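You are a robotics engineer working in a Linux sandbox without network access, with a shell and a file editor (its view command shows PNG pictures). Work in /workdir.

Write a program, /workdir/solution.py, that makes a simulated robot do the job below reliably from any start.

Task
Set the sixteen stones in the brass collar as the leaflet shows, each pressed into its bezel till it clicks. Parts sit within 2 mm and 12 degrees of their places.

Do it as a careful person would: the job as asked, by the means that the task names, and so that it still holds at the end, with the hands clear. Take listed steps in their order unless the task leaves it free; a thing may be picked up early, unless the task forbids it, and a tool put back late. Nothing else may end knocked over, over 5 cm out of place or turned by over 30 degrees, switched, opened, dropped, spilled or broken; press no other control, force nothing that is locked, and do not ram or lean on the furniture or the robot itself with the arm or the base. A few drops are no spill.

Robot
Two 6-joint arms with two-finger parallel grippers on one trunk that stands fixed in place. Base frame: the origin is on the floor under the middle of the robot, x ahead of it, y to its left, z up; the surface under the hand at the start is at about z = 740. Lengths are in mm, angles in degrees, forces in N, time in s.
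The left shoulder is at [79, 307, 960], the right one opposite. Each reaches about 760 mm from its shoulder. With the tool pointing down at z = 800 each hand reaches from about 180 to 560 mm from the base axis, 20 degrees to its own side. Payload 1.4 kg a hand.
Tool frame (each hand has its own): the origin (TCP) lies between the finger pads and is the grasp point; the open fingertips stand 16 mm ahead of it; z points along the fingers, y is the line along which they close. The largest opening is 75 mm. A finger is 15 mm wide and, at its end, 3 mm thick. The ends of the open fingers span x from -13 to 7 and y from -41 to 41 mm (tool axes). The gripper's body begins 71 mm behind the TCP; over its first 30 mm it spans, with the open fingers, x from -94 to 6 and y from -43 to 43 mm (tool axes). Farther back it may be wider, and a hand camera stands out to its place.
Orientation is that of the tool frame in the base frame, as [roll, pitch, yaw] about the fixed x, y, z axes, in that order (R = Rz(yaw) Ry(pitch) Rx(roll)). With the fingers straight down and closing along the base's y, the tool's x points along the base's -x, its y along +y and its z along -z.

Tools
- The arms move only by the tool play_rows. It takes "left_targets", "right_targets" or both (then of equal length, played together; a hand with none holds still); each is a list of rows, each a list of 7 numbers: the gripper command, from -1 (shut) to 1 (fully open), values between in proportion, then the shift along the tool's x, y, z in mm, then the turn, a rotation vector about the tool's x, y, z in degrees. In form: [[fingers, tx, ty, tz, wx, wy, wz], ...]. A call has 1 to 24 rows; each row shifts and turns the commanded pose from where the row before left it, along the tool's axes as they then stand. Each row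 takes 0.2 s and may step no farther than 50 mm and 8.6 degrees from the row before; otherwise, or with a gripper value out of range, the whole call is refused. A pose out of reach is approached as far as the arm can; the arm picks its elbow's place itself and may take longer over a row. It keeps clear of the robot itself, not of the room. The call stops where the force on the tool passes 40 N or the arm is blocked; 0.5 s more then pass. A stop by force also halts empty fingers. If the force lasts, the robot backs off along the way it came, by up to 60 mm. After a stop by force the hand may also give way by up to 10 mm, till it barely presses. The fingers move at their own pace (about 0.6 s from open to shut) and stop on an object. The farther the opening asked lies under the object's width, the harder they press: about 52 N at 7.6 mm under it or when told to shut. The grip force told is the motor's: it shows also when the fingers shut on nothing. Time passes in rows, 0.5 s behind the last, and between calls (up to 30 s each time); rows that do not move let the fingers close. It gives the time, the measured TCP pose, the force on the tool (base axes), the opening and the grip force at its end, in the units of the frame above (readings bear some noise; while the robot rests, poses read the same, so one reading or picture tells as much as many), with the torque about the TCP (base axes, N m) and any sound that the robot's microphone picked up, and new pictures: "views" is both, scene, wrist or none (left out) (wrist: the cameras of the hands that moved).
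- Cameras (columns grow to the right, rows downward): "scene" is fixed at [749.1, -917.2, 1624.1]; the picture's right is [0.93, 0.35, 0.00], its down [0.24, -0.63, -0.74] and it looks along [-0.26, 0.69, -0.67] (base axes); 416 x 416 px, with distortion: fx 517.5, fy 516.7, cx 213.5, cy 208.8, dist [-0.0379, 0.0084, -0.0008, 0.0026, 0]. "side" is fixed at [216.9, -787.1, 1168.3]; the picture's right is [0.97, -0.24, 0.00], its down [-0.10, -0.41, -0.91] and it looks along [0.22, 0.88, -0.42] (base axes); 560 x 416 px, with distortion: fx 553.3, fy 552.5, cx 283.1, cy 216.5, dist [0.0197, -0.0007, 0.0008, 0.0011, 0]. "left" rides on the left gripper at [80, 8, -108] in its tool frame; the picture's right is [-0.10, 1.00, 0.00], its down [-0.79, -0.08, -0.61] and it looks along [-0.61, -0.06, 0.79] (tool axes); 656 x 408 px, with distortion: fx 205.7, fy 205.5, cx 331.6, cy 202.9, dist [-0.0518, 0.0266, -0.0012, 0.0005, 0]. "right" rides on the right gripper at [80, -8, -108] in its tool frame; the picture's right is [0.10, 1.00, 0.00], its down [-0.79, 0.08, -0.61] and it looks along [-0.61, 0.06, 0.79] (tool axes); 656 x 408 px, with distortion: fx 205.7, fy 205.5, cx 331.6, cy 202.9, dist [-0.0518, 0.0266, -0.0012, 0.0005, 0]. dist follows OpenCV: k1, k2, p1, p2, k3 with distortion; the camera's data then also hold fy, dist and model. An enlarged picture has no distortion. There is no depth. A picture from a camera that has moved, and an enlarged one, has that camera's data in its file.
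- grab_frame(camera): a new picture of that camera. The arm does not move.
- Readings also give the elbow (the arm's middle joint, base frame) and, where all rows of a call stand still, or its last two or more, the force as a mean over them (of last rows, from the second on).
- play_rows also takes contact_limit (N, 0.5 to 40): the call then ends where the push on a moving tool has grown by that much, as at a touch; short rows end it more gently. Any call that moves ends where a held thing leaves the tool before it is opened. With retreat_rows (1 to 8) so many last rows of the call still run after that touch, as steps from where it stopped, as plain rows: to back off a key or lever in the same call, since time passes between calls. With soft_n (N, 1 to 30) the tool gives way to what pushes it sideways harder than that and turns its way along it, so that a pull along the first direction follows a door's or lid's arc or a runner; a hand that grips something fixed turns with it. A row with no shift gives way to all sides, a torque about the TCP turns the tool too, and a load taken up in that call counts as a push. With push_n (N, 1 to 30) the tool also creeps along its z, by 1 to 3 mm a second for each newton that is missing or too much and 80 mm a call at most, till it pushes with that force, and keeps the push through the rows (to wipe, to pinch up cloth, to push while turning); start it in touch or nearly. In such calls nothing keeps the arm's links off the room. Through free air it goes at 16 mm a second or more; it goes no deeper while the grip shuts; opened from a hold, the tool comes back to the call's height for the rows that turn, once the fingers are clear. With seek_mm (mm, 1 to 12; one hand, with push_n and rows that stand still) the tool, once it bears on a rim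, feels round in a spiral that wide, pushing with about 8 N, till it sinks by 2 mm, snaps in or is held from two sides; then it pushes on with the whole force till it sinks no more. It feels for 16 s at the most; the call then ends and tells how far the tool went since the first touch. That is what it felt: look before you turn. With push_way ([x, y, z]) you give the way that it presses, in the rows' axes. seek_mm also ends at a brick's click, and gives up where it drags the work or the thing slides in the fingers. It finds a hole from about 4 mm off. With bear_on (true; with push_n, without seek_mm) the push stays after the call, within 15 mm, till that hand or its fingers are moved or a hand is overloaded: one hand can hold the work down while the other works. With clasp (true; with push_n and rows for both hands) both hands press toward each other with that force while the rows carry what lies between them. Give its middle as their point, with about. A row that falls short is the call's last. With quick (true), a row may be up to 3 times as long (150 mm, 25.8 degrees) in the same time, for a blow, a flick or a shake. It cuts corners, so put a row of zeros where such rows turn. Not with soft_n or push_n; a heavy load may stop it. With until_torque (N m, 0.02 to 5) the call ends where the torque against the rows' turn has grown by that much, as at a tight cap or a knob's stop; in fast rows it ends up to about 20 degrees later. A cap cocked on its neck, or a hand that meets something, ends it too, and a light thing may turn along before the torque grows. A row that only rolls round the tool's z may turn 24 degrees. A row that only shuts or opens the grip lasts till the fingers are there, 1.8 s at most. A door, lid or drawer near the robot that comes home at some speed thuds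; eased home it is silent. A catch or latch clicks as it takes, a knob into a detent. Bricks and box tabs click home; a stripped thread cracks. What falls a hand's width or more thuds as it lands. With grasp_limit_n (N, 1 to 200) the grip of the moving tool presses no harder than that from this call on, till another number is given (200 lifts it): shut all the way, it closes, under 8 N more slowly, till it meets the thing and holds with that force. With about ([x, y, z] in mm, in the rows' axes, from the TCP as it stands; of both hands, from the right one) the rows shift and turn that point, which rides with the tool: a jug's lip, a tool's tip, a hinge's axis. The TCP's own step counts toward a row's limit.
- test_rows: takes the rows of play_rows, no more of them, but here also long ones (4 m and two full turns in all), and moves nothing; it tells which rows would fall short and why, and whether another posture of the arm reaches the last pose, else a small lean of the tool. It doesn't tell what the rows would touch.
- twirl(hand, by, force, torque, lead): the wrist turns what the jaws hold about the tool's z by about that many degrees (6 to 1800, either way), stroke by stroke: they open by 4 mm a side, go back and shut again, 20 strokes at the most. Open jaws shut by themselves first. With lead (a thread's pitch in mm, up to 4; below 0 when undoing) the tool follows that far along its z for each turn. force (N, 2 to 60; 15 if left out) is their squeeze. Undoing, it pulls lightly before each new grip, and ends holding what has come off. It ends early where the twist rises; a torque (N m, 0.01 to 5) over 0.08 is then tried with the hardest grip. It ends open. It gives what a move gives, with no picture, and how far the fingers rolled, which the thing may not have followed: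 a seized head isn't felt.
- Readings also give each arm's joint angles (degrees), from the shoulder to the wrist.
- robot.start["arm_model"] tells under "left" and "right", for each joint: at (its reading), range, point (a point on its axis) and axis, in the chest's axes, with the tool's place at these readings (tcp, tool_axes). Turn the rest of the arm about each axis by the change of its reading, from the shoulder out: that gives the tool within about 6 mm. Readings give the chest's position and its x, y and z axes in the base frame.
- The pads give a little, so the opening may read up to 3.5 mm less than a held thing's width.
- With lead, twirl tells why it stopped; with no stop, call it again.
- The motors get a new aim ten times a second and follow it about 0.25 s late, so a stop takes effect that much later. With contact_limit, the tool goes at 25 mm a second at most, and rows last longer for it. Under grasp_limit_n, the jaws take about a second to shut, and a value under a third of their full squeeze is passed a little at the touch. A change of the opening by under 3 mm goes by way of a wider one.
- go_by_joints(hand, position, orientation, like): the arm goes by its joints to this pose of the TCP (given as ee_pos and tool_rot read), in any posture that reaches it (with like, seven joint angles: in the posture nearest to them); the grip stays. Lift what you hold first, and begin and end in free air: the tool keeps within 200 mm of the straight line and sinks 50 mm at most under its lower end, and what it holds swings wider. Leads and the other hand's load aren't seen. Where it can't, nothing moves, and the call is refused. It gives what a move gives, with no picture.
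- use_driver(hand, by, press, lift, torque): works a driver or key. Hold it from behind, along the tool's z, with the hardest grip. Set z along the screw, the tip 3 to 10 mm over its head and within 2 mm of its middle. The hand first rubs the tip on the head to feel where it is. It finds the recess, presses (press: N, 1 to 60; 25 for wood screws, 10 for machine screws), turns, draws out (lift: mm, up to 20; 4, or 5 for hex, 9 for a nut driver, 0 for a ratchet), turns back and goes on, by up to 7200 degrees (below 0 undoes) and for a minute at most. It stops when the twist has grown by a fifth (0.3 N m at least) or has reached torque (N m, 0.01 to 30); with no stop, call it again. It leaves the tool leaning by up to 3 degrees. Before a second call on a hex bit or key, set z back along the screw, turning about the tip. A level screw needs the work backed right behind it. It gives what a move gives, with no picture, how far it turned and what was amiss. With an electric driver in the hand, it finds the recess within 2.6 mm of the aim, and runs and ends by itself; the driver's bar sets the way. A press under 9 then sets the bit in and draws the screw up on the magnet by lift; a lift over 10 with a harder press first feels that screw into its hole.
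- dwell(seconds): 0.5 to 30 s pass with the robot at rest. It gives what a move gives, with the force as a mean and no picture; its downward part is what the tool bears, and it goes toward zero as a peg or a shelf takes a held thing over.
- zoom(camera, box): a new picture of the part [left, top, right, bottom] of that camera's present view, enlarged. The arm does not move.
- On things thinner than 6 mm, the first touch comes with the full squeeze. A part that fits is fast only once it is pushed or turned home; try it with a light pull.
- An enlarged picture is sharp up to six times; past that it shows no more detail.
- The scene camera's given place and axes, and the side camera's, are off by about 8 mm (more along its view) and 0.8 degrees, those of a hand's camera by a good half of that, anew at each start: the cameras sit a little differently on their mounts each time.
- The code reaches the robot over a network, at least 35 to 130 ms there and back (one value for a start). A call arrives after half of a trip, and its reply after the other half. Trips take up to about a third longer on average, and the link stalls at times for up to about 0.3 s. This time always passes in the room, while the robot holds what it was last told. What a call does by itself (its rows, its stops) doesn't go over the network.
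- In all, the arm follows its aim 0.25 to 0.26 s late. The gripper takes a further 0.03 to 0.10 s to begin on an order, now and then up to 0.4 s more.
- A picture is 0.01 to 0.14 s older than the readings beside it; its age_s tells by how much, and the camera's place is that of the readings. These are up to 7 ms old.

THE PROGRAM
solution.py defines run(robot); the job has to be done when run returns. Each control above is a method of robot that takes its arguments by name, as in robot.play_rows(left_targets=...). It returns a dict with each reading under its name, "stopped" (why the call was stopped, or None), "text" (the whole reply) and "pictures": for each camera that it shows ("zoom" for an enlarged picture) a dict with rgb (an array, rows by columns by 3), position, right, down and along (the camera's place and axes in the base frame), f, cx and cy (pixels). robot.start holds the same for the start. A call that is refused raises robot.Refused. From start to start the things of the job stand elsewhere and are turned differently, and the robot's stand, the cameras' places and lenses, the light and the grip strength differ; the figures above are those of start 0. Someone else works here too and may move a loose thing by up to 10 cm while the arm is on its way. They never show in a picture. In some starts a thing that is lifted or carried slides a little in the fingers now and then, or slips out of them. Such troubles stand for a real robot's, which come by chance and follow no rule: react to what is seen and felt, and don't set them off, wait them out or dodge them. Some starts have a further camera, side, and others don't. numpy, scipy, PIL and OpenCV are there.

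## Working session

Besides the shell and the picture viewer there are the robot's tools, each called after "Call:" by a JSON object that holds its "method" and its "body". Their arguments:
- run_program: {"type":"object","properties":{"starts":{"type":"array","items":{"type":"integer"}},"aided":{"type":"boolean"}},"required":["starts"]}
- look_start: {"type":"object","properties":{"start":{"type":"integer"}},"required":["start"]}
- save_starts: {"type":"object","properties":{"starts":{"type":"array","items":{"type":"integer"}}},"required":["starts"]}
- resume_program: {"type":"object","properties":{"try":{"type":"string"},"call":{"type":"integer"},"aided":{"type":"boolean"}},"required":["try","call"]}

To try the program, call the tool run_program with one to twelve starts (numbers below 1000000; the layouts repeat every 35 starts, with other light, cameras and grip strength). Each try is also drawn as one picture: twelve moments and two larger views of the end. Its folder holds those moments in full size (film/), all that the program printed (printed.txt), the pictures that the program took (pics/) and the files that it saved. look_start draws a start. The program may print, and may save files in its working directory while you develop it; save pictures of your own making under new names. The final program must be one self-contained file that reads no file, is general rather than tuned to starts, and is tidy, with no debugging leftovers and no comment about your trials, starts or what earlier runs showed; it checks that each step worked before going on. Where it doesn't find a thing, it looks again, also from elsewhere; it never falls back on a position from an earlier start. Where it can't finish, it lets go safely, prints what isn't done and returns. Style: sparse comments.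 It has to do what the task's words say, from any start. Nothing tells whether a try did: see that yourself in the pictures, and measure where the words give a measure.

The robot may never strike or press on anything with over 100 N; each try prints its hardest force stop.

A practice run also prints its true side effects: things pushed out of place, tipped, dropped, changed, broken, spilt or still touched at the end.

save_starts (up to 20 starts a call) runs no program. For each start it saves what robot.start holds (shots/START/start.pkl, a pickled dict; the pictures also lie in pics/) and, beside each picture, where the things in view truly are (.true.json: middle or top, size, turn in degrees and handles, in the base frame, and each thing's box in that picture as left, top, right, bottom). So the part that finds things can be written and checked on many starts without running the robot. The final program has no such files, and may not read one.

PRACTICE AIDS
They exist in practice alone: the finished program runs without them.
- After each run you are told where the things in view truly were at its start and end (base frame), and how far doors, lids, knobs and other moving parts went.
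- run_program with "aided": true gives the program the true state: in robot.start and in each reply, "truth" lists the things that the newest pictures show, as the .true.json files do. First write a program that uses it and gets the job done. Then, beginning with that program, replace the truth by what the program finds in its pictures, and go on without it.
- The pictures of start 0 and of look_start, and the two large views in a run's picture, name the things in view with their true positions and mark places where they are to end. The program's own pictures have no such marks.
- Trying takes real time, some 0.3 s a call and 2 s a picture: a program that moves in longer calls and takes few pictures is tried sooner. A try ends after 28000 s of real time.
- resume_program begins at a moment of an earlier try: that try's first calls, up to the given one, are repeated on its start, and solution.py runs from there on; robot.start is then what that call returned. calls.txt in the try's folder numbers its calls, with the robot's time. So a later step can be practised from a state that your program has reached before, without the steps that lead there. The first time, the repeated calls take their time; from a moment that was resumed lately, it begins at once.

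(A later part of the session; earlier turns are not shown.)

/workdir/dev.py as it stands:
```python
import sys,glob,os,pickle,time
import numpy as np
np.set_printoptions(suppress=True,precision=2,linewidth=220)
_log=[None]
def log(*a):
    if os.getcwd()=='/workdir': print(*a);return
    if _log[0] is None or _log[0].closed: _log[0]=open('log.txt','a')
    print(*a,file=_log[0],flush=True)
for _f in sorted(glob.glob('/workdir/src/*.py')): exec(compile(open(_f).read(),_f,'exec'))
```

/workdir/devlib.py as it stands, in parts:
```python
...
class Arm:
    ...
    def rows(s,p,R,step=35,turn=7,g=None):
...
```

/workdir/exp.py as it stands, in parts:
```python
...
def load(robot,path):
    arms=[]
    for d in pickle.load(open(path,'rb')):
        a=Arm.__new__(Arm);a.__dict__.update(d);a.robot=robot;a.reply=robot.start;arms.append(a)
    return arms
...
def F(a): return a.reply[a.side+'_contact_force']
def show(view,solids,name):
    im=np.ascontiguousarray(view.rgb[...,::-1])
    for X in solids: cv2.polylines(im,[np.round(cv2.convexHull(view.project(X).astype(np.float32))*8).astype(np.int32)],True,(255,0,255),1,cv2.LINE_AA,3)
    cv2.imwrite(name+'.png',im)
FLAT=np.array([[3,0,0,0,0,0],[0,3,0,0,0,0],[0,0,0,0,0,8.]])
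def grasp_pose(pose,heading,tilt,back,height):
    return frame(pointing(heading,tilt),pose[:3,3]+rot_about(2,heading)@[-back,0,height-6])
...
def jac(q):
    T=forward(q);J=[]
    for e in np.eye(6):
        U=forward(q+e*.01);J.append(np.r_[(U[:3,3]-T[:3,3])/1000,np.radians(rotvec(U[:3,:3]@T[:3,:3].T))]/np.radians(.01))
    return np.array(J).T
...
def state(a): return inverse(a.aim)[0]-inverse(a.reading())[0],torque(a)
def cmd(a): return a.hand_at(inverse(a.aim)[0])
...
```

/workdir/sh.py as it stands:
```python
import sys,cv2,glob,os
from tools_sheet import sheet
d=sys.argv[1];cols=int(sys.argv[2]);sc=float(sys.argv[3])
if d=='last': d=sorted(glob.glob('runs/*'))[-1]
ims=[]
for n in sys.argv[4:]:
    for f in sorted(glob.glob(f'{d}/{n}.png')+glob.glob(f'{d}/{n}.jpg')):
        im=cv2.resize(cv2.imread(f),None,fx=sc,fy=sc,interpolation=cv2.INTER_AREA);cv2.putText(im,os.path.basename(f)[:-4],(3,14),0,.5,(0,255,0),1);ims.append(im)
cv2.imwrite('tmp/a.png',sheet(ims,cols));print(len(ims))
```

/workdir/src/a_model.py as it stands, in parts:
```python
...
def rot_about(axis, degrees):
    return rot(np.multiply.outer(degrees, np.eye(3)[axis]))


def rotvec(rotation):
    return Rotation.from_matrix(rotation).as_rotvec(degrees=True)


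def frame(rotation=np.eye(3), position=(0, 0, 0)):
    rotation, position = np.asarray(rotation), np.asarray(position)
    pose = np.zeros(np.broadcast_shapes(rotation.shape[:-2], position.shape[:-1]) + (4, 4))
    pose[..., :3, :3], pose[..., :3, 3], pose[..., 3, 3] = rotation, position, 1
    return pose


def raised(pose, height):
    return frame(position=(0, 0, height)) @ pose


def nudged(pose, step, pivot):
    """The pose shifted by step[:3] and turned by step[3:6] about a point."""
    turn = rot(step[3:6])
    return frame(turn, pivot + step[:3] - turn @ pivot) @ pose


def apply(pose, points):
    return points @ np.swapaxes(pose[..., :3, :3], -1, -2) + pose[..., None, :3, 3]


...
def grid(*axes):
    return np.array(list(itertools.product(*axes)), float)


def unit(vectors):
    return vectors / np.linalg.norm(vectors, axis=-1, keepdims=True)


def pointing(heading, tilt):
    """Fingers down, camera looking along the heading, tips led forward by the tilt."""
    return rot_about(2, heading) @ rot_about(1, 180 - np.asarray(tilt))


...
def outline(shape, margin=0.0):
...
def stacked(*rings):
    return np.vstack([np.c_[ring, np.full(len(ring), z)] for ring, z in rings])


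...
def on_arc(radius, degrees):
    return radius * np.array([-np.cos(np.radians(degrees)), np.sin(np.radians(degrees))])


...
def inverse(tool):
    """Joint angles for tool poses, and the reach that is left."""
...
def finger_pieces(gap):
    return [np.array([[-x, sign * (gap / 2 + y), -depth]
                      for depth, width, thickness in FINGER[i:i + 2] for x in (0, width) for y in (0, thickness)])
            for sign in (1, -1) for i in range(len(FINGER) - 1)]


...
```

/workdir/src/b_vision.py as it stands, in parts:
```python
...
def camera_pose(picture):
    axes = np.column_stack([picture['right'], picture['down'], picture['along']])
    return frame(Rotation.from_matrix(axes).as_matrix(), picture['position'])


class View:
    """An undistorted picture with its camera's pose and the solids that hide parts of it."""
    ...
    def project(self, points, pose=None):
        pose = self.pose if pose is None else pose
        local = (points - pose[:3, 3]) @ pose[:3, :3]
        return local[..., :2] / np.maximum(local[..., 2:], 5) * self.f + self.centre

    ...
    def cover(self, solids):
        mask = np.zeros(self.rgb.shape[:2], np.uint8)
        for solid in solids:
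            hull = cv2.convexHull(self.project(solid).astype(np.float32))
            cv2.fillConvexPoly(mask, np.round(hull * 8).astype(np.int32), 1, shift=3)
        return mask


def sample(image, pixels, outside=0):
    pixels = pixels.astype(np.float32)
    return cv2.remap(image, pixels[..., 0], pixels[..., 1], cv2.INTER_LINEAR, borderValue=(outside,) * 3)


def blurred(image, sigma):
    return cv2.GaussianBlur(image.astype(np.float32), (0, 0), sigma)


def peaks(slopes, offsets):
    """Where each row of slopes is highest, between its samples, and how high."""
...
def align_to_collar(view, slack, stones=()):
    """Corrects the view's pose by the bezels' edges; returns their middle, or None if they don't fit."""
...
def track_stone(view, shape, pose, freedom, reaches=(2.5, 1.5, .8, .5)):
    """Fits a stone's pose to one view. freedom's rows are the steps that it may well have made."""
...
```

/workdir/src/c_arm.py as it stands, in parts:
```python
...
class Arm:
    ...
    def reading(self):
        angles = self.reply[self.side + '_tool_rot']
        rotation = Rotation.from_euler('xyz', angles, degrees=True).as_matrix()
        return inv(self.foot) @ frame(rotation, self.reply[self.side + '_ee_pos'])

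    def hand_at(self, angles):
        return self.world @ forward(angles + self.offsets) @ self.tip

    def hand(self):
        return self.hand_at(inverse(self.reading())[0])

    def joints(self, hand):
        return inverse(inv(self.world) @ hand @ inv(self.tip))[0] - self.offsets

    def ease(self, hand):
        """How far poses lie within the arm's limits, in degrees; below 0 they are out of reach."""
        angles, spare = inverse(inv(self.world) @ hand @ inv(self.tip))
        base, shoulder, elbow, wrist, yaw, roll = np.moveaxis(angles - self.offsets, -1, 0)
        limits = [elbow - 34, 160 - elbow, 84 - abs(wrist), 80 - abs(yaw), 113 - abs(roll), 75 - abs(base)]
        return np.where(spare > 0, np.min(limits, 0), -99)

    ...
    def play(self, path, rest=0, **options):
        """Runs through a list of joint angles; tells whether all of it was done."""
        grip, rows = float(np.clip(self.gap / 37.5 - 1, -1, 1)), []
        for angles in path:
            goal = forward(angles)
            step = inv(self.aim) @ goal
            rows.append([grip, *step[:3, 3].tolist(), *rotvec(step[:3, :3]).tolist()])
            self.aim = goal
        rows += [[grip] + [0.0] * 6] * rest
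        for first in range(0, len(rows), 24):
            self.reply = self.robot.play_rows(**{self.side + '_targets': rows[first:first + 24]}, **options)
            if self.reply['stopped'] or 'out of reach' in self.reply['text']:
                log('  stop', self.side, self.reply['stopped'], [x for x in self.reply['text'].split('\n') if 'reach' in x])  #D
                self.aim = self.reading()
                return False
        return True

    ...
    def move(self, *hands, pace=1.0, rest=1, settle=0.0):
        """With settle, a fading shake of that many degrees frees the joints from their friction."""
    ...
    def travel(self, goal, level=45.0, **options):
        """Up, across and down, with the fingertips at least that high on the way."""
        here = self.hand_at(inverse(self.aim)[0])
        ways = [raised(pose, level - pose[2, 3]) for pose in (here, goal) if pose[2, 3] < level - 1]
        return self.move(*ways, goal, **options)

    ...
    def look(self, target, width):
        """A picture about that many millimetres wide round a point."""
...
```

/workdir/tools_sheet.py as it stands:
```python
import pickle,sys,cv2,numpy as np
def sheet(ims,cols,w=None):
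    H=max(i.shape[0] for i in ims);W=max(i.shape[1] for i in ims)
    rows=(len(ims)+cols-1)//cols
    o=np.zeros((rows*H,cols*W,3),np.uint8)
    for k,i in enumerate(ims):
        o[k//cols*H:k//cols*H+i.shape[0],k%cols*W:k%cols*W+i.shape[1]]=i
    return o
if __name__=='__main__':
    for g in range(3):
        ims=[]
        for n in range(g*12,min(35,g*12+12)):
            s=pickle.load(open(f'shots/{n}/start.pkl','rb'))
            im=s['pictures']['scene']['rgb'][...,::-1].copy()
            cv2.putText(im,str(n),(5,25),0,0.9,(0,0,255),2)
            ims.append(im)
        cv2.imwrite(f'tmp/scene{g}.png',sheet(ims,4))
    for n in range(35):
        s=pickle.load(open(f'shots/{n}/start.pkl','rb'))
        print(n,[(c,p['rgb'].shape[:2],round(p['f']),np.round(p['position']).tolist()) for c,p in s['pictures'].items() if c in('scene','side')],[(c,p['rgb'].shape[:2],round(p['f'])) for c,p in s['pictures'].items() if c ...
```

```bash
cd /workdir; d=$(ls -d runs/* | tail -1); echo $d; grep -v 'pnp' $d/log.txt | sed 's/np.int64//;s/np.float64//'; python3 sh.py last 4 .7 's?_drop' 's?_press?' 's?_out'
```

```text
runs/016_start0
large red stone at 0 degrees
hover [-0.51 -1.13  0.  ] 0.1281949651988702
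touch [ 2.03 -1.36  2.24] [-3.9, 5.0, 3.4]
touch [ 2.13 -1.27  2.14] [-2.4, 1.1, 5.4]
gap 18.5 [ 1.61 -2.1   2.12]
held [-2.74  1.35  6.  ] [ 0.53 -0.22 -6.71] 0.16399980734921388
s0_lift [0.24 0.1  0.21] [1.8  3.12 0.48] 0.083 gap 18.5
s0_h0 [-0.18 -0.01 -0.23] [ 1.45  2.71 -0.03] 0.08 gap 18.5
s0_h0 stone [ 0.76 -0.68  6.61] tilt [ 1.74  2.67 -0.04] yaw -0.1
align 2 [[-1.  -0.4  0.2]
 [ 1.4  0.3  0.1]
 [-0.6  0.9  1. ]]
s0_h1 [-1.04 -0.27 -1.19] [-11.13 -20.85  -0.36] 0.35 gap 18.5
s0_h1 stone [-1.71  0.03  3.77] tilt [ -9.11 -18.19  -1.5 ] yaw 1.0
align 13 [[ 1.4  2.   1.1 -0.2 -2.2  0.2 -0.1  0.1  0.7  0.7 -0.5 -0.4 -0.5 -0.4]
 [ 0.4  1.  -0.8  1.9 -0.1 -0.4 -1.1 -0.8  0.   0.   0.1  0.4  0.4  0.4]
 [ 2.5  2.5  2.  -1.8 -2.8 -0.2  0.1  0.3  0.3  0.3 -1.  -0.8 -1.2 -1. ]]
s0_h2 [-0.57 -0.38 -0.47] [-4.09 -7.65 -3.9 ] 0.23 gap 18.5
s0_h2 stone [-1.97  1.03  4.23] tilt [-14.1  -25.08  -3.06] yaw -1.3
align 13 [[ 1.7  1.2 -1.7 -1.4  1.6  1.2 -0.9 -0.5 -0.9  1.3  1.4 -1.6 -1.9  0.6]
 [-0.4 -1.2  1.2  1.5 -1.2 -1.7  0.6  2.  -0.1 -0.9 -0.7  1.5  0.8 -0.7]
 [ 2.   1.9 -1.7 -1.7  2.2  1.6 -1.5 -1.6 -1.4  1.4  1.1 -2.3 -1.8  1.1]]
s0_h3 [ 0.56  1.63 -0.4 ] [-0.83 -1.55 -0.05] 0.331 gap 18.5
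s0_h3 stone [-0.7   2.38  4.83] tilt [-14.86 -26.75  -3.48] yaw -0.9
align 13 [[ 0.5  0.9 -1.6 -1.4  0.7  2.   0.3 -0.5 -0.5 -0.6  0.3  0.3  0.8  0.6]
 [-2.1 -1.5  0.7  1.2 -0.6 -0.5 -0.6  0.4  0.4  0.5 -0.5 -0.6 -0.1 -0.3]
 [ 1.4  1.4 -1.5 -1.7  1.6  2.8  0.6 -0.6 -0.7 -0.9  0.   0.1  0.5  0.2]]
[] [-1.0, 0.1, 0.5]
dropped [ 1.08 -1.51  0.  ] 0.1585937705399672
press 0.5 [ 0.64 -0.68  2.36] [0.6, -0.7, 0.7] []
press 1 [ 1.68 -0.47  1.28] [1.3, -0.9, 2.2] []
press 2 [ 0.61 -0.3  -0.24] [-4.0, 2.1, 4.8] ['heard: snap']
press 3 [ 0.1  -1.16 -0.71] [-0.7, -0.4, 6.8] []
press 4 [-0.33 -1.43 -1.39] [2.1, -0.7, 9.1] []
press 5 [-0.43 -1.38 -2.26] [-0.9, 1.5, 12.0] []
press 6 [-0.33 -0.49 -3.11] [-4.1, 2.8, 14.2] []
press 7 [-0.97 -1.78 -4.23] [-7.1, 4.0, 16.7] []
small teal stone at 72 degrees
hover [-0.09  0.78  0.  ] 0.12545009900994974
touch [ 1.33 -0.29  1.26] [-2.2, 0.0, 2.1]
touch [ 1.16 -0.56  0.99] [-3.4, 0.4, 3.7]
gap 13.4 [ 1.3  -0.66  1.08]
held [-2.16  0.99  6.  ] [-0.52 -0.   -6.43] 0.06772267253031959
s1_lift [-0.05 -0.01 -0.06] [ 2.91  6.28 -0.34] 0.063 gap 13.4
s1_h0 [ 0.02  0.08 -0.02] [0.06 0.15 0.11] 0.098 gap 13.4
s1_h0 stone [1.71 0.41 7.54] tilt [ 0.09  0.2  -0.  ] yaw 0.1
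align 12 [[-1.8 -1.   0.1  0.2  1.   0.5  0.3 -0.5 -0.6 -0.7 -0.5  0.3  0.3]
 [-0.3  0.6 -0.6 -0.6  0.1 -1.4  0.9  0.4  0.   0.1  0.9  0.4  0.1]
 [-1.5 -1.3 -0.2 -0.1  1.2  0.5 -0.  -0.5 -0.2 -0.3 -0.5 -0.1  0.2]]
s1_h1 [-0.01  0.02 -0.04] [-0.06 -0.15  0.08] 0.078 gap 13.5
s1_h1 stone [-0.51  0.98  5.93] tilt [ 0.24  0.22 -0.  ] yaw 0.4
align 0 [[ 0.1]
 [-0.4]
 [ 0.4]]
s1_h2 [0.01 0.02 0.  ] [0.01 0.01 0.05] 0.087 gap 13.5
s1_h2 stone [-0.62  1.11  6.09] tilt [ 0.33  0.17 -0.  ] yaw 0.5
align 5 [[ 0.2  0.2  0.3  0.3  0.3  0.4]
 [-0.5 -0.6 -0.6 -0.4 -0.4 -0. ]
 [ 0.2  0.2  0.2  0.3  0.2  0.1]]
s1_h3 [-0.05 -0.14  0.01] [0.07 0.17 0.11] 0.073 gap 13.5
s1_h3 stone [-0.78  0.94  6.32] tilt [ 0.47  0.31 -0.  ] yaw 0.6
align 1 [[ 0.3  0.3]
 [-0.3 -0.2]
 [-0.1 -0.1]]
[] [-1.2, 0.1, -0.6]
dropped [ 2.62 -1.54  0.  ] 0.2122014775310841
press 0.5 [ 1.41 -0.49  1.51] [-3.9, 0.6, 1.6] []
press 1 [ 2.2  -1.33  0.64] [-0.8, 0.7, 1.6] []
press 2 [ 4.62 -2.01 -4.89] [-5.8, 1.3, 3.3] []
press 3 [ 5.28 -3.08 -7.57] [-5.3, 2.0, 2.8] []
press 4 [  7.    -3.32 -11.16] [0.0, 0.0, 5.4] []
press 5 [  7.75  -5.46 -14.99] [-5.2, 1.2, 5.6] ['heard: snap']
press 6 [  8.38  -3.69 -15.29] [1.9, -2.2, 7.7] []
press 7 [  7.59  -4.61 -16.26] [-0.5, 0.8, 12.2] []
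8
```

View /workdir/tmp/a.png

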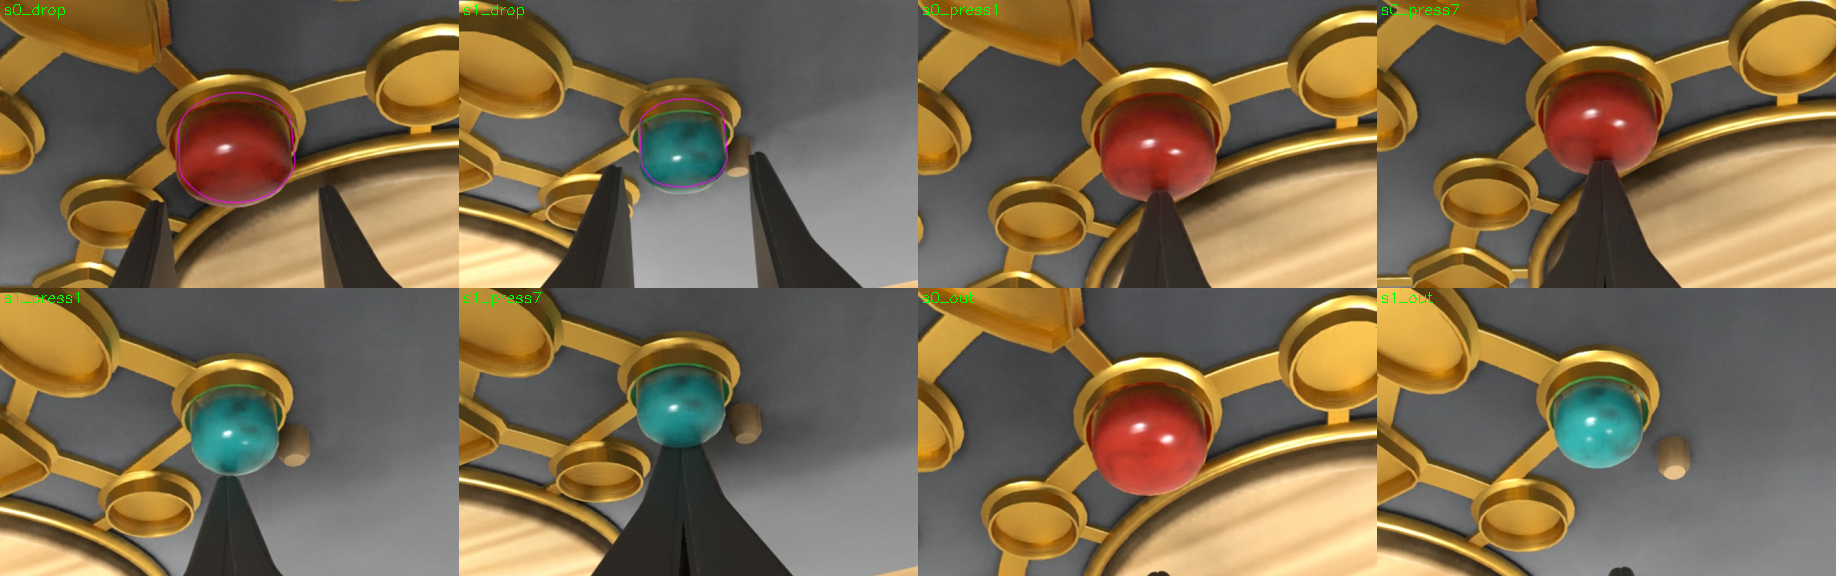

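```bash
cd /workdir && grep -o '{"name": "brass collar[^}]*}' shots/0/pics/000_scene.true.json | head -2; cat > solution.py <<'EOF'
import sys; sys.path.insert(0,'/workdir')
from exp import *
def pnp(a,target,w=260):
    v=a.look(target,w);b=v.pose;m=align_to_collar(v,5);fix=v.pose@inv(b);return v,fix
def run(robot):
    L,R=load(robot,'/workdir/data/arms0.pkl');a=L;O=np.array([586.4,5,752]);rng=np.random.default_rng(0);V=[]
    st=frame(position=np.array([445,162,758])-O);mid=np.array([-110,105,0.])
    for head,tilt,h in((-40,-25,45),(-110,-15,50),(0,-20,50)):
        a.gap=75;a.travel(frame(pointing(head,tilt),mid+[0,0,h]),rest=3);v,fix=pnp(a,mid,300);V.append(v)
        p,e=track_stone(v,'small',st,FLAT,(4,2.5,1.5,.8));log('top',v.quality,p[:3,3],e,unit(p[:3,3]-v.pose[:3,3]))
    st=p
    for head,tilt in((-45,15),(-45,38)):
        a.gap=31;g=grasp_pose(st,head,tilt,2,0);a.travel(raised(g,7),settle=.8);q=a.joints(g);S=np.array([0,1,.62,.5,0,0])
        a.play([q+S*s for s in(-.3,-.1,.1,.3,.5,.7)]);v,fix=pnp(a,st[:3,3]+[30,-40,0],220);V.append(v)
        p,e=track_stone(v,'small',st,FLAT,(4,2.5,1.5,.8));log('low',v.quality,p[:3,3],e,unit(p[:3,3]-v.pose[:3,3]),'hand',(fix@a.hand())[:3,3],'model',a.hand()[:3,3],F(a))
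        a.move(raised(g,30))
    pickle.dump(V,open('/workdir/data/low.pkl','wb'))
    a.gap=0;g=frame(pointing(-32,28),[-80,150,0]);a.travel(raised(g,7),settle=.8);q=a.joints(g);J=jac(q);log('J',J[[0,1,2],:4])
    for S in([1,.62,0],[1,.62,.5],[1,.62,1],[1,.62,2]):
        S=np.r_[0,S,0,0]
        for s in(.6,4):
            a.play([q+S*s*k for k in(.25,.5,.75,1)]);log(S,s,state(a)[0],F(a),a.reply['left_moment'],a.hand()[:3,3]-g[:3,3])
        a.play([q+S*s for s in(2,1,0)]);a.move(raised(g,7),settle=.8)
    base=frame(pointing(-25,28),[-70,20,30]);a.travel(base,settle=.8)
    for name in('cart.5','wrist','dither','pulse','slow'):
        res=[];dips=[]
        for k in range(8):
            goal=base[:3,3]+np.r_[rng.normal(size=2)*1.5,0];t0=a.reply['time'];z=[]
            for i in range(13):
                e=goal-a.hand()[:3,3];z.append(e[2])
                if norm(e[:2])<.5 and abs(e[2])<2 or i==12: break
                dz=np.sign(e[2])*max(abs(e[2])-1,0)*.6;q=inverse(a.aim)[0];J=(rot_about(2,0)@a.world[:3,:3]@jac(q)[:3])*np.radians(1000)
                if name=='cart.5': a.play([a.joints(frame(position=np.r_[e[:2]*.5,dz])@cmd(a))])
                if name=='wrist':
                    d=np.zeros(6);d[[1,3,4]]=np.linalg.solve(J[:,[1,3,4]],np.r_[e[:2]*.7,dz]);a.play([q+d])
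                if name=='dither':
                    q=a.joints(frame(position=e*.7)@cmd(a));a.play([q+SHAKE*.5*(1-j/6)*(-1)**j for j in range(7)])
                if name=='pulse':
                    qr=inverse(a.reading())[0];d=np.zeros(6);d[[3,4]]=np.linalg.solve(J[:2,[3,4]],e[:2]);d[1]=-dz/9
                    a.play([qr+d+np.sign(d)*[0,.3,0,.1,.1,0]*(abs(d)>.05)])
                if name=='slow':
                    q1=a.joints(frame(position=np.r_[e[:2]*.7,dz])@cmd(a));a.play([q+(q1-q)*t for t in(.2,.4,.6,.8,1)])
            res.append(i);dips.append(max(z))
        log(name,res,np.round(dips,1))
        a.move(base,settle=.8)
EOF
```

```text
{"name": "brass collar", "centre": [550.0, 5.0, 754.0], "size": [233.0, 194.0, 6.0], "yaw": -90.0, "tilt": 0, "foot_top_z": [751.0, 757.0], "box": [235, 188, 313, 250]}
```

Call:
{"method": "resume_program", "body": {"try": "011_start0", "call": 59}}

```text
start 0: the program crashed; ended at 132 s after 9 calls; force stops 0; side effects: none; picture: runs/017_start0/film.png
truly, at the start (base frame, mm): small round red stone middle [421.0, 13.0, 758.0], turned 63.0 degrees; square blue stone middle [355.0, -68.0, 746.0], turned 75.0 degrees; small round white stone middle [605.0, 203.0, 758.0], turned -115.0 degrees; large round red stone middle [349.0, 38.0, 746.0], turned -17.0 degrees; square blue stone middle [427.0, -249.0, 758.0], turned -64.0 degrees; small round red stone middle [427.0, 63.0, 758.0], turned 106.0 degrees; small round teal stone middle [445.0, 162.0, 758.0], turned -143.0 degrees; oval orange stone middle [374.0, 309.0, 746.0], turned -115.0 degrees; large round teal stone middle [368.0, -202.0, 746.0], turned 43.0 degrees; oval blue stone middle [641.0, -264.0, 758.0], turned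 10.0 degrees; teardrop teal stone middle [492.0, 286.0, 758.0], turned -89.0 degrees; oval blue stone middle [466.0, -343.0, 746.0], turned -30.0 degrees; large round teal stone middle [540.0, 307.0, 746.0], turned -95.0 degrees; oval orange stone middle [600.0, -200.0, 758.0], turned 159.0 degrees; small round teal stone middle [523.0, -342.0, 746.0], turned -74.0 degrees; brass collar middle [550.0, 5.0, 754.0], turned -90.0 degrees
truly, at the end (base frame, mm): small round red stone middle [421.0, 13.0, 758.0], turned 63.0 degrees; square blue stone middle [355.0, -68.0, 746.0], turned 75.0 degrees; small round white stone middle [605.0, 203.0, 758.0], turned -115.0 degrees; large round red stone middle [349.0, 38.0, 746.0], turned -17.0 degrees; small round white stone middle [587.0, 310.0, 746.0], turned -14.0 degrees; square blue stone middle [427.0, -249.0, 758.0], turned -64.0 degrees; small round red stone middle [427.0, 63.0, 758.0], turned 106.0 degrees; small round teal stone middle [445.0, 162.0, 758.0], turned -143.0 degrees; oval orange stone middle [374.0, 309.0, 746.0], turned -115.0 degrees; large round teal stone middle [368.0, -202.0, 746.0], turned 43.0 degrees; oval blue stone middle [641.0, -264.0, 758.0], turned 10.0 degrees; teardrop teal stone middle [492.0, 286.0, 758.0], turned -89.0 degrees; oval blue stone middle [466.0, -343.0, 746.0], turned -30.0 degrees; large round teal stone middle [540.0, 307.0, 746.0], turned -95.0 degrees; oval orange stone middle [600.0, -200.0, 758.0], turned 159.0 degrees; small round teal stone middle [523.0, -342.0, 746.0], turned -74.0 degrees
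Traceback (most recent call last):
  File "solution.py", line 14, in run
    a.play([q+S*s for s in(-.3,-.1,.1,.3,.5,.7)]);v,fix=pnp(a,st[:3,3]+[30,-40,0],220);V.append(v)
    ~~~~~~^^^^^^^^^^^^^^^^^^^^^^^^^^^^^^^^^^^^^^^
  File "/workdir/src/c_arm.py", line 89, in play
    self.reply = self.robot.play_rows(**{self.side + '_targets': rows[first:first + 24]}, **options)
                 ~~~~~~~~~~~~~~~~~~~~^^^^^^^^^^^^^^^^^^^^^^^^^^^^^^^^^^^^^^^^^^^^^^^^^^^^^^^^^^^^^^^
Refused: row 1 steps farther than a row can; nothing moved
```

```bash
cd /workdir; d=$(ls -d runs/* | tail -1); echo $d; cat $d/log.txt | sed 's/np.int64//;s/np.float64//'
```

```text
runs/017_start0
  stop left None ['left hand out of reach, approached as far as the arm can: row 13 (row 13: joint 4 at its end (1 is at the shoulder); short by 12.0 mm and 2.0 degrees)']
top ((291), (0.33787505055125683)) [-140.76  157.15    6.  ] 0.20725731353550492 [ 0.05 -0.42 -0.91]
top ((188), (0.43069842454288454)) [-141.51  157.87    6.  ] 0.2760040630692303 [-0.2   0.09 -0.98]
  stop left None ['left hand out of reach, approached as far as the arm can: row 18 (row 18: joint 4 at its end (1 is at the shoulder); short by 2.0 mm and 5.0 degrees)']
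top ((267), (0.2878308935864109)) [-140.96  159.11    6.  ] 0.27819454865887133 [ 0.13  0.12 -0.98]
```

```bash
cd /workdir && python3 - <<'EOF'
p='src/c_arm.py';s=open(p).read()
s=s.replace("""            step = inv(self.aim) @ goal
            rows.append([grip, *step[:3, 3].tolist(), *rotvec(step[:3, :3]).tolist()])
            self.aim = goal
""","""            shift, turn = goal[:3, 3] - self.aim[:3, 3], rotvec(self.aim[:3, :3].T @ goal[:3, :3])
            count = int(max(norm(shift) / 49.5, norm(turn) / 8.5)) + 1
            for _ in range(count):
                step = shift @ self.aim[:3, :3] / count
                rows.append([grip, *step.tolist(), *(turn / count).tolist()])
                self.aim = self.aim @ frame(rot(turn / count), step)
""")
open(p,'w').write(s)
p='solution.py';s=open(p).read()
s=s.replace("((-40,-25,45),(-110,-15,50),(0,-20,50))","((-25,-10,70),(-100,-10,60),(30,-10,60))").replace("a.gap=75;a.travel(frame(pointing(head,tilt),mid+[0,0,h]),rest=3)","a.gap=75;g=frame(pointing(head,tilt),mid+[-25,0,h]);log(a.ease(g));a.travel(g,rest=3)").replace("log('top',","show(v,CUPS+[apply(p,BODY['small'])],f'top{head}');log('top',").replace("log('low',","show(v,CUPS+[apply(p,BODY['small'])],f'low{tilt}');log('low',")
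open(p,'w').write(s)
EOF
```

```text
(no output)
```

Call:
{"method": "resume_program", "body": {"try": "011_start0", "call": 59}}

```text
start 0: the program ran to its end; ended at 471 s after 265 calls; force stops 0; side effects: none; picture: runs/018_start0/film.png
truly, at the start (base frame, mm): small round red stone middle [421.0, 13.0, 758.0], turned 63.0 degrees; square blue stone middle [355.0, -68.0, 746.0], turned 75.0 degrees; small round white stone middle [605.0, 203.0, 758.0], turned -115.0 degrees; large round red stone middle [349.0, 38.0, 746.0], turned -17.0 degrees; square blue stone middle [427.0, -249.0, 758.0], turned -64.0 degrees; small round red stone middle [427.0, 63.0, 758.0], turned 106.0 degrees; small round teal stone middle [445.0, 162.0, 758.0], turned -143.0 degrees; oval orange stone middle [374.0, 309.0, 746.0], turned -115.0 degrees; large round teal stone middle [368.0, -202.0, 746.0], turned 43.0 degrees; oval blue stone middle [641.0, -264.0, 758.0], turned 10.0 degrees; teardrop teal stone middle [492.0, 286.0, 758.0], turned -89.0 degrees; oval blue stone middle [466.0, -343.0, 746.0], turned -30.0 degrees; large round teal stone middle [540.0, 307.0, 746.0], turned -95.0 degrees; oval orange stone middle [600.0, -200.0, 758.0], turned 159.0 degrees; small round teal stone middle [523.0, -342.0, 746.0], turned -74.0 degrees; brass collar middle [550.0, 5.0, 754.0], turned -90.0 degrees
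truly, at the end (base frame, mm): small round red stone middle [421.0, 13.0, 758.0], turned 63.0 degrees; square blue stone middle [355.0, -68.0, 746.0], turned 75.0 degrees; small round white stone middle [605.0, 203.0, 758.0], turned -116.0 degrees; large round red stone middle [349.0, 38.0, 746.0], turned -17.0 degrees; small round white stone middle [587.0, 310.0, 746.0], turned -14.0 degrees; square blue stone middle [427.0, -249.0, 758.0], turned -64.0 degrees; small round red stone middle [427.0, 63.0, 758.0], turned 106.0 degrees; small round teal stone middle [445.0, 162.0, 758.0], turned -143.0 degrees; oval orange stone middle [374.0, 309.0, 746.0], turned -115.0 degrees; large round teal stone middle [368.0, -202.0, 746.0], turned 43.0 degrees; oval blue stone middle [641.0, -264.0, 758.0], turned 10.0 degrees; teardrop teal stone middle [492.0, 286.0, 758.0], turned -89.0 degrees; oval blue stone middle [466.0, -343.0, 746.0], turned -30.0 degrees; large round teal stone middle [540.0, 307.0, 746.0], turned -95.0 degrees; oval orange stone middle [600.0, -200.0, 758.0], turned 159.0 degrees; small round teal stone middle [523.0, -342.0, 746.0], turned -74.0 degrees
```

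```bash
cd /workdir; d=$(ls -d runs/* | tail -1); echo $d; cat $d/log.txt | sed 's/np.int64//;s/np.float64//'; python3 sh.py last 3 .9 'top*' 'low*'
```

```text
runs/018_start0
-0.7824919562772408
top ((289), (0.35644044057633384)) [-140.83  159.13    6.  ] 0.35222388881416333 [ 0.15  0.15 -0.98]
24.686527518074683
top ((182), (0.38812383967456754)) [-141.5   157.93    6.  ] 0.4471256634498784 [-0.06  0.03 -1.  ]
17.078980206597407
top ((317), (0.4180606667261319)) [-139.39  161.41    6.  ] 0.3458216193363873 [ 0.18  0.37 -0.91]
low ((74), (0.16258468351687094)) [-141.28  158.05    6.  ] 0.302556708147742 [ 0.47 -0.54 -0.7 ] hand [-141.72  165.06    5.27] model [-140.34  162.08    1.35] [-1.5, 1.3, 0.8]
low ((54), (0.16814560497963502)) [-142.84  157.9     6.  ] 0.1415388915521886 [ 0.63 -0.69 -0.35] hand [-143.46  163.93    2.46] model [-141.3   162.24    0.91] [-0.5, 0.2, 3.3]
J [[ 0.15 -0.18 -0.37 -0.22]
 [ 0.45  0.06  0.12  0.07]
 [ 0.   -0.45 -0.28 -0.09]]
[0.   1.   0.62 0.   0.   0.  ] 0.6 [-0.03  0.76  0.49 -0.47 -0.04  0.02] [3.4, -1.1, 2.3] [0.09, 0.11, 0.03] [-0.52  0.48  1.18]
[0.   1.   0.62 0.   0.   0.  ] 4 [ 0.25  3.95  2.16  0.3  -0.1   0.19] [1.3, -0.1, 13.2] [0.06, 0.21, -0.05] [-1.77 -1.37 -1.54]
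[0.   1.   0.62 0.5  0.   0.  ] 0.6 [ 0.08  0.71  0.33  0.53  0.11 -0.06] [0.8, 0.2, 4.3] [0.02, 0.04, 0.01] [ 0.75 -1.17  0.96]
[0.   1.   0.62 0.5  0.   0.  ] 4 [-0.11  3.83  2.2   2.57  0.31  0.01] [-5.1, 0.8, 11.7] [0.08, 0.06, 0.02] [-0.15 -0.05 -1.8 ]
[0.   1.   0.62 1.   0.   0.  ] 0.6 [-0.01  0.81  0.41  0.28 -0.07 -0.03] [0.9, -0.6, 1.9] [0.05, 0.09, 0.01] [-0.27  0.38  1.35]
[0.   1.   0.62 1.   0.   0.  ] 4 [ 0.12  3.91  2.21  4.09  0.23 -0.12] [-3.8, 1.4, 11.1] [-0.01, 0.03, -0.05] [-2.25 -0.92 -1.8 ]
[0.   1.   0.62 2.   0.   0.  ] 0.6 [-0.16  0.9   0.09  1.17  0.09 -0.06] [1.0, -0.2, 4.9] [0.08, 0.1, 0.01] [-0.67  1.31  0.94]
[0.   1.   0.62 2.   0.   0.  ] 4 [ 0.03  3.77  2.54  7.19  0.12 -0.06] [1.9, -0.1, 11.5] [0.0, 0.05, 0.04] [-3.9   0.66 -2.43]
cart.5 [1, 5, 8, 9, 4, 10, 4, 3] [-1.5 -0.9  2.8  1.   1.4  2.5  1.3  1.4]
wrist [9, 2, 4, 3, 11, 6, 5, 6] [1.8 0.2 2.3 0.9 0.6 1.4 0.5 1.1]
dither [1, 8, 2, 11, 2, 5, 12, 3] [0.7 1.7 1.2 2.4 2.6 1.7 2.  2.4]
pulse [3, 1, 12, 12, 1, 3, 5, 12] [ 1.5 -0.6 -0.1  0.1  0.1 -0.4 -0.5 -1.4]
slow [1, 6, 6, 7, 7, 8, 5, 3] [-0.6  0.3 -0.9  3.5 -0.   0.   4.5  0.8]
5
```

View /workdir/tmp/a.png

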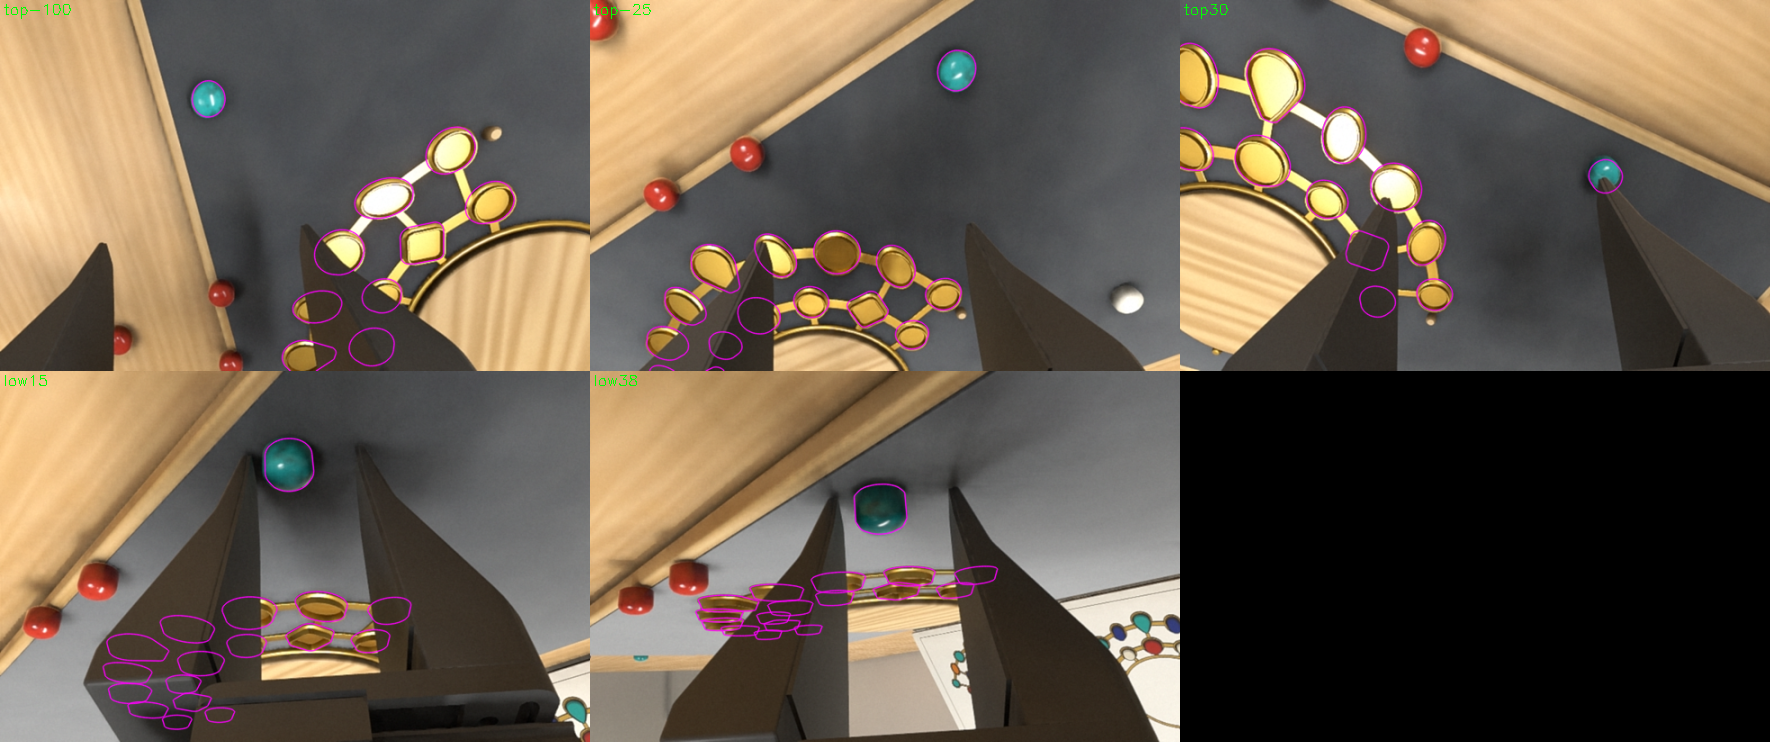

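```bash
cd /workdir && cat > tmp/chk.py <<'EOF'
import sys; sys.path.insert(0,'/workdir')
from exp import *
class Rb: start=None
a=load(Rb,'data/arms0.pkl')[0]
V=pickle.load(open('data/low.pkl','rb'));O=np.array([586.4,5,752])
for v in V[:3]:
    pn=v.pose;mo=a.hand_at(v.angles)@a.eye;print('f',v.f,v.centre,'cam pnp-model',pn[:3,3]-mo[:3,3],rotvec(pn[:3,:3]@mo[:3,:3].T))
    for xyz in([445,162,758],[427,63,758],[421,13,758],[605,203,758]):
        st=frame(position=np.array(xyz)-O);o=[]
        for P in(pn,mo):
            v.pose=P;p,e=track_stone(v,'small',st,FLAT*3,(5,4,2.5,1.5,.8));o+=[p[:3,3]-st[:3,3],round(e,2)]
        if np.isfinite(e):print('  ',xyz,*o)
    v.pose=pn
    for k in range(3):
        align_to_collar(v,0);print('  again',v.pose[:3,3]-pn[:3,3],rotvec(v.pose[:3,:3]@pn[:3,:3].T))
EOF
python3 tmp/chk.py
```

```text
f 434.9 [302.4 321.1] cam pnp-model [ 0.08  1.28 -1.04] [ 0.14 -0.21  0.05]
   [445, 162, 758] [0.61 2.15 0.  ] 0.35 [0.44 0.55 0.  ] 0.41
   [427, 63, 758] [ 0.76 -0.05  0.  ] 0.16 [-0.05 -2.24  0.  ] 0.15
   [421, 13, 758] [ 0.51 -0.78  0.  ] 0.23 [-0.39 -3.4   0.  ] 0.2
   [605, 203, 758] [2.78 2.13 0.  ] 0.27 [2.18 0.27 0.  ] 0.28
  again [-0.01  0.07 -0.01] [-0.02 -0.   -0.  ]
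  again [ 0.01  0.14 -0.05] [-0.03 -0.   -0.01]
  again [0.18 0.07 0.1 ] [-0.01  0.05 -0.01]
f 422.2 [222.  320.7] cam pnp-model [-0.2  -3.83  1.66] [ 1.1  -0.12  0.58]
   [445, 162, 758] [-0.09  0.91  0.  ] 0.4 [-0.33  1.08  0.  ] 0.34
   [427, 63, 758] [ 0.47 -0.91  0.  ] 0.14 [-0.77 -0.71  0.  ] 0.14
   [421, 13, 758] [ 0.65 -1.21  0.  ] 0.21 [-1.3  -1.65  0.  ] 0.25
  again [-0.08 -0.11  0.04] [ 0.03 -0.01  0.01]
  again [-0.13 -0.17  0.03] [ 0.04 -0.03  0.02]
  again [-0.08 -0.06  0.03] [ 0.02 -0.01  0.01]
f 452.7 [344.4 273.9] cam pnp-model [ 2.85 -2.45  1.08] [ 0.5   0.25 -0.28]
   [445, 162, 758] [2.04 4.43 0.  ] 0.37 [-0.66  4.77  0.  ] 0.26
   [427, 63, 758] [0.65 0.31 0.  ] 0.14 [-1.31  1.21  0.  ] 0.13
  again [0.13 0.08 0.11] [-0.01  0.04 -0.02]
  again [ 0.03  0.09 -0.01] [-0.02  0.   -0.02]
  again [0.09 0.09 0.06] [-0.01  0.03 -0.02]
```

```bash
cd /workdir && cat runs/011_start0/pics/012_zoom.json; ls runs/011_start0/pics/*.png | wc -l; cat > tmp/ba.py <<'EOF'
import sys; sys.path.insert(0,'/workdir')
from exp import *
import json,dev
class Rb: start=None
arms=load(Rb,'data/arms0.pkl');V=[]
for d in('011','012','014','016'):
  for f in sorted(glob.glob(f'runs/{d}_start0/pics/*_zoom.json')):
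    c=json.load(open(f));c={k:np.array(v) for k,v in c.items() if k in('position','right','down','along','f','cx','cy')};c['rgb']=cv2.imread(f[:-4]+'png')[...,::-1].copy()
    if c['rgb'].shape[1]<600 or c['f']>900: continue
    best=None
    for a in arms:
        q=inverse(inv(a.foot)@camera_pose(c)@inv(a.given_mount))[0]
        if d=='011':
            for s in a.sightings:
                if np.abs(s[0]-q).max()<.01: best=a,q,s[1],60
        elif a.side=='left' and int(os.path.basename(f)[:3])>(75 if d!='012' else 0) and 400<c['f']<650: best=a,q,a.hand_at(q)@a.eye,17
    if best is None: continue
    a,q,P,g=best;h=a.hand_at(q);sc=[apply(h,p) for p in finger_pieces(g)+[GRIPPER_BODY]]
    if g<20: sc+=[apply(h,grid((-12,12),(-12,12),(-12,12))),apply(BEZELS[1].seat,BODY['large']*1.2)]
    v=View(c,P,sc);v.angles=q;v.side=a.side
    if align_to_collar(v,4) is not None and v.quality[0]>150: V.append(v)
print(len(V));pickle.dump(V,open('data/ba.pkl','wb'))
EOF
python3 tmp/ba.py
cat > tmp/ba2.py <<'EOF'
import sys; sys.path.insert(0,'/workdir')
from exp import *
V=pickle.load(open('data/ba.pkl','rb'))
names='m1 m2 m3 z2 z3 r1 r2 rt bias f'.split();x0=np.array([3.,2.8,1.3,1.2,5,78,112,116,0,1])
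def cups(x):
    o=[]
    for st in LEAFLET:
        for sh,col,r,angs in st:
            for an in angs: o.append(stacked(*[(outline(sh,m)+on_arc({78:x[5],112:112,116:x[7]}[r],an),z) for m,z in((x[0],0),(x[1],x[3]),(x[2],x[4]))]))
    return o
def edges(v,C,img,bias):
    blocked=cv2.dilate(v.hidden,np.ones((7,7),np.uint8)).astype(np.float32);I=[];P=[];N=[]
    for k,cup in enumerate(C):
        flat=v.project(cup).astype(np.float32);rim=cv2.convexHull(flat,returnPoints=False)[:,0];al=np.roll(flat[rim],-1,0)-np.roll(flat[rim],1,0)+1e-6
        I.append(rim+k*144);P.append(flat[rim]);N.append(unit(al[:,::-1]*[1,-1]))
    I=np.concatenate(I);P=np.vstack(P);N=np.vstack(N);P=P+N*bias;off=np.arange(-3,3.1,.5);L=P[:,None]+N[:,None]*off[:,None]
    ac=sample(img,L);fo,st=peaks(ac[:,:-2]-ac[:,2:],off[1:-1]);me=sample(v.cover(C+LINKS).astype(np.float32),L[:,off>2])
    g=(st>.03)&(me.max(1)<.5)&(sample(blocked,L,1).max(1)==0);return I[g],(P+N*fo[:,None])[g],N[g]
from scipy.sparse import lil_matrix
def linear(rgb):
    s=blurred(rgb,.8);d=s[...,0]-s[...,2];return d/250
def yellow(rgb):
    s=blurred(rgb,.8);return (2*s[...,0]-1.5*s[...,2])/400
for nm,fn in(('ratio',brassiness),('linear',linear),('yellow',yellow)):
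  x=x0.copy();poses=[v.pose for v in V];imgs=[fn(v.rgb) for v in V]
  for it in range(3):
    C=cups(x);E=[edges(v,C,im,x[8]) for v,im in zip(V,imgs)];n=len(x)
    def f(y):
        X=np.vstack(cups(y));o=[]
        for k,(v,(I,P,N)) in enumerate(zip(V,E)):
            uv=(v.project(X[I],nudged(v.pose,y[n+6*k:n+6*k+6],np.array([-70,0,0.])))-v.centre)*y[9]+v.centre;o.append(((uv-P)*N).sum(1)+y[8])
        return np.concatenate(o)
    m=sum(len(e[0]) for e in E);S=lil_matrix((m,n+6*len(V)));S[:,:n]=1;i=0
    for k,e in enumerate(E): S[i:i+len(e[0]),n+6*k:n+6*k+6]=1;i+=len(e[0])
    y=np.r_[x,np.zeros(6*len(V))]
    from scipy.optimize._numdiff import approx_derivative
    for g in range(4):
        r=f(y);J=approx_derivative(f,y,'2-point',abs_step=1e-4,sparsity=S).toarray();w=1/(1+(r/.5)**2)
        y=y-np.linalg.solve(J.T@(J*w[:,None])+1e-3*np.eye(len(y)),J.T@(w*r))
    x=y[:n]
    for k,v in enumerate(V): v.pose=nudged(v.pose,y[n+6*k:n+6*k+6],np.array([-70,0,0.]))
  print(nm,dict(zip(names,np.round(x,3).tolist())),np.median(abs(f(y))),m)
  for v,p in zip(V,poses): v.pose=p
EOF
python3 tmp/ba2.py
```

```text
35
48
ratio {'m1': 3.305, 'm2': 3.557, 'm3': 1.258, 'z2': 0.947, 'z3': 5.121, 'r1': 77.69, 'r2': 112.0, 'rt': 116.126, 'bias': -0.591, 'f': 0.998} 0.3039310100181376 20233
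linear {'m1': 3.191, 'm2': 3.199, 'm3': 1.643, 'z2': 0.258, 'z3': 4.258, 'r1': 77.664, 'r2': 112.0, 'rt': 116.088, 'bias': 0.08, 'f': 0.998} 0.24611549755141804 20481
yellow {'m1': 3.19, 'm2': 3.168, 'm3': 1.681, 'z2': -0.007, 'z3': 4.022, 'r1': 77.673, 'r2': 112.0, 'rt': 116.094, 'bias': 0.136, 'f': 0.998} 0.2358447887461943 20562cat: runs/011_start0/pics/012_zoom.json: No such file or directory
```

```bash
cd /workdir && python3 - <<'EOF'
s=open('tmp/ba2.py').read()
s=s.replace("x0=np.array([3.,2.8,1.3,1.2,5,78,112,116,0,1])","x0=np.r_[3.2,3.2,1.65,.1,4.1,78,112,116,0,1,np.zeros(32)]")
s=s.replace("on_arc({78:x[5],112:112,116:x[7]}[r],an)","on_arc(r,an)+x[10+2*len(o):12+2*len(o)]")
s=s.replace("(('ratio',brassiness),('linear',linear),('yellow',yellow))","(('yellow',yellow),)")
s=s.replace("y=y-np.linalg.solve(J.T@(J*w[:,None])+1e-3*np.eye(len(y)),J.T@(w*r))","pr=np.zeros(len(y));pr[10:42]=3;y=y-np.linalg.solve(J.T@(J*w[:,None])+np.diag(pr+1e-3),J.T@(w*r)+pr*y)")
s+="""
for b,d in zip(BEZELS,x[10:].reshape(-1,2)):
    p=b.place+d;print(b.name,p,round(norm(p),2),round(np.degrees(np.arctan2(p[1],-p[0])),2))
"""
open('tmp/ba3.py','w').write(s)
EOF
python3 tmp/ba3.py
```

```text
yellow {'m1': 3.263, 'm2': 3.246, 'm3': 1.747, 'z2': 0.004, 'z3': 4.05, 'r1': 78.0, 'r2': 112.0, 'rt': 116.0, 'bias': 0.138, 'f': 0.999} 0.2215262024646448 20627
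teardrop teal stone at 0 degrees [-116.52    0.01] 116.52 0.0
large red stone at 0 degrees [-77.86   0.01] 77.86 0.01
oval blue stone at 18 degrees [-106.88   34.84] 112.42 18.05
oval blue stone at -18 degrees [-106.8   -34.82] 112.33 -18.06
small white stone at 26 degrees [-69.95  34.28] 77.9 26.11
small white stone at -26 degrees [-69.93 -34.27] 77.88 -26.11
large teal stone at 36 degrees [-90.92  66.2 ] 112.47 36.06
large teal stone at -36 degrees [-90.83 -66.24] 112.42 -36.1
square blue stone at 52 degrees [-47.81  61.44] 77.85 52.11
square blue stone at -52 degrees [-47.72 -61.46] 77.81 -52.17
small teal stone at 72 degrees [-34.55 107.13] 112.56 72.13
small teal stone at -72 degrees [ -34.43 -107.11] 112.51 -72.18
oval orange stone at 54 degrees [-65.96  91.11] 112.48 54.1
oval orange stone at -54 degrees [-65.82 -91.15] 112.43 -54.17
small red stone at 78 degrees [-15.96  76.46] 78.1 78.21
small red stone at -78 degrees [-15.9  -76.42] 78.05 -78.25
```

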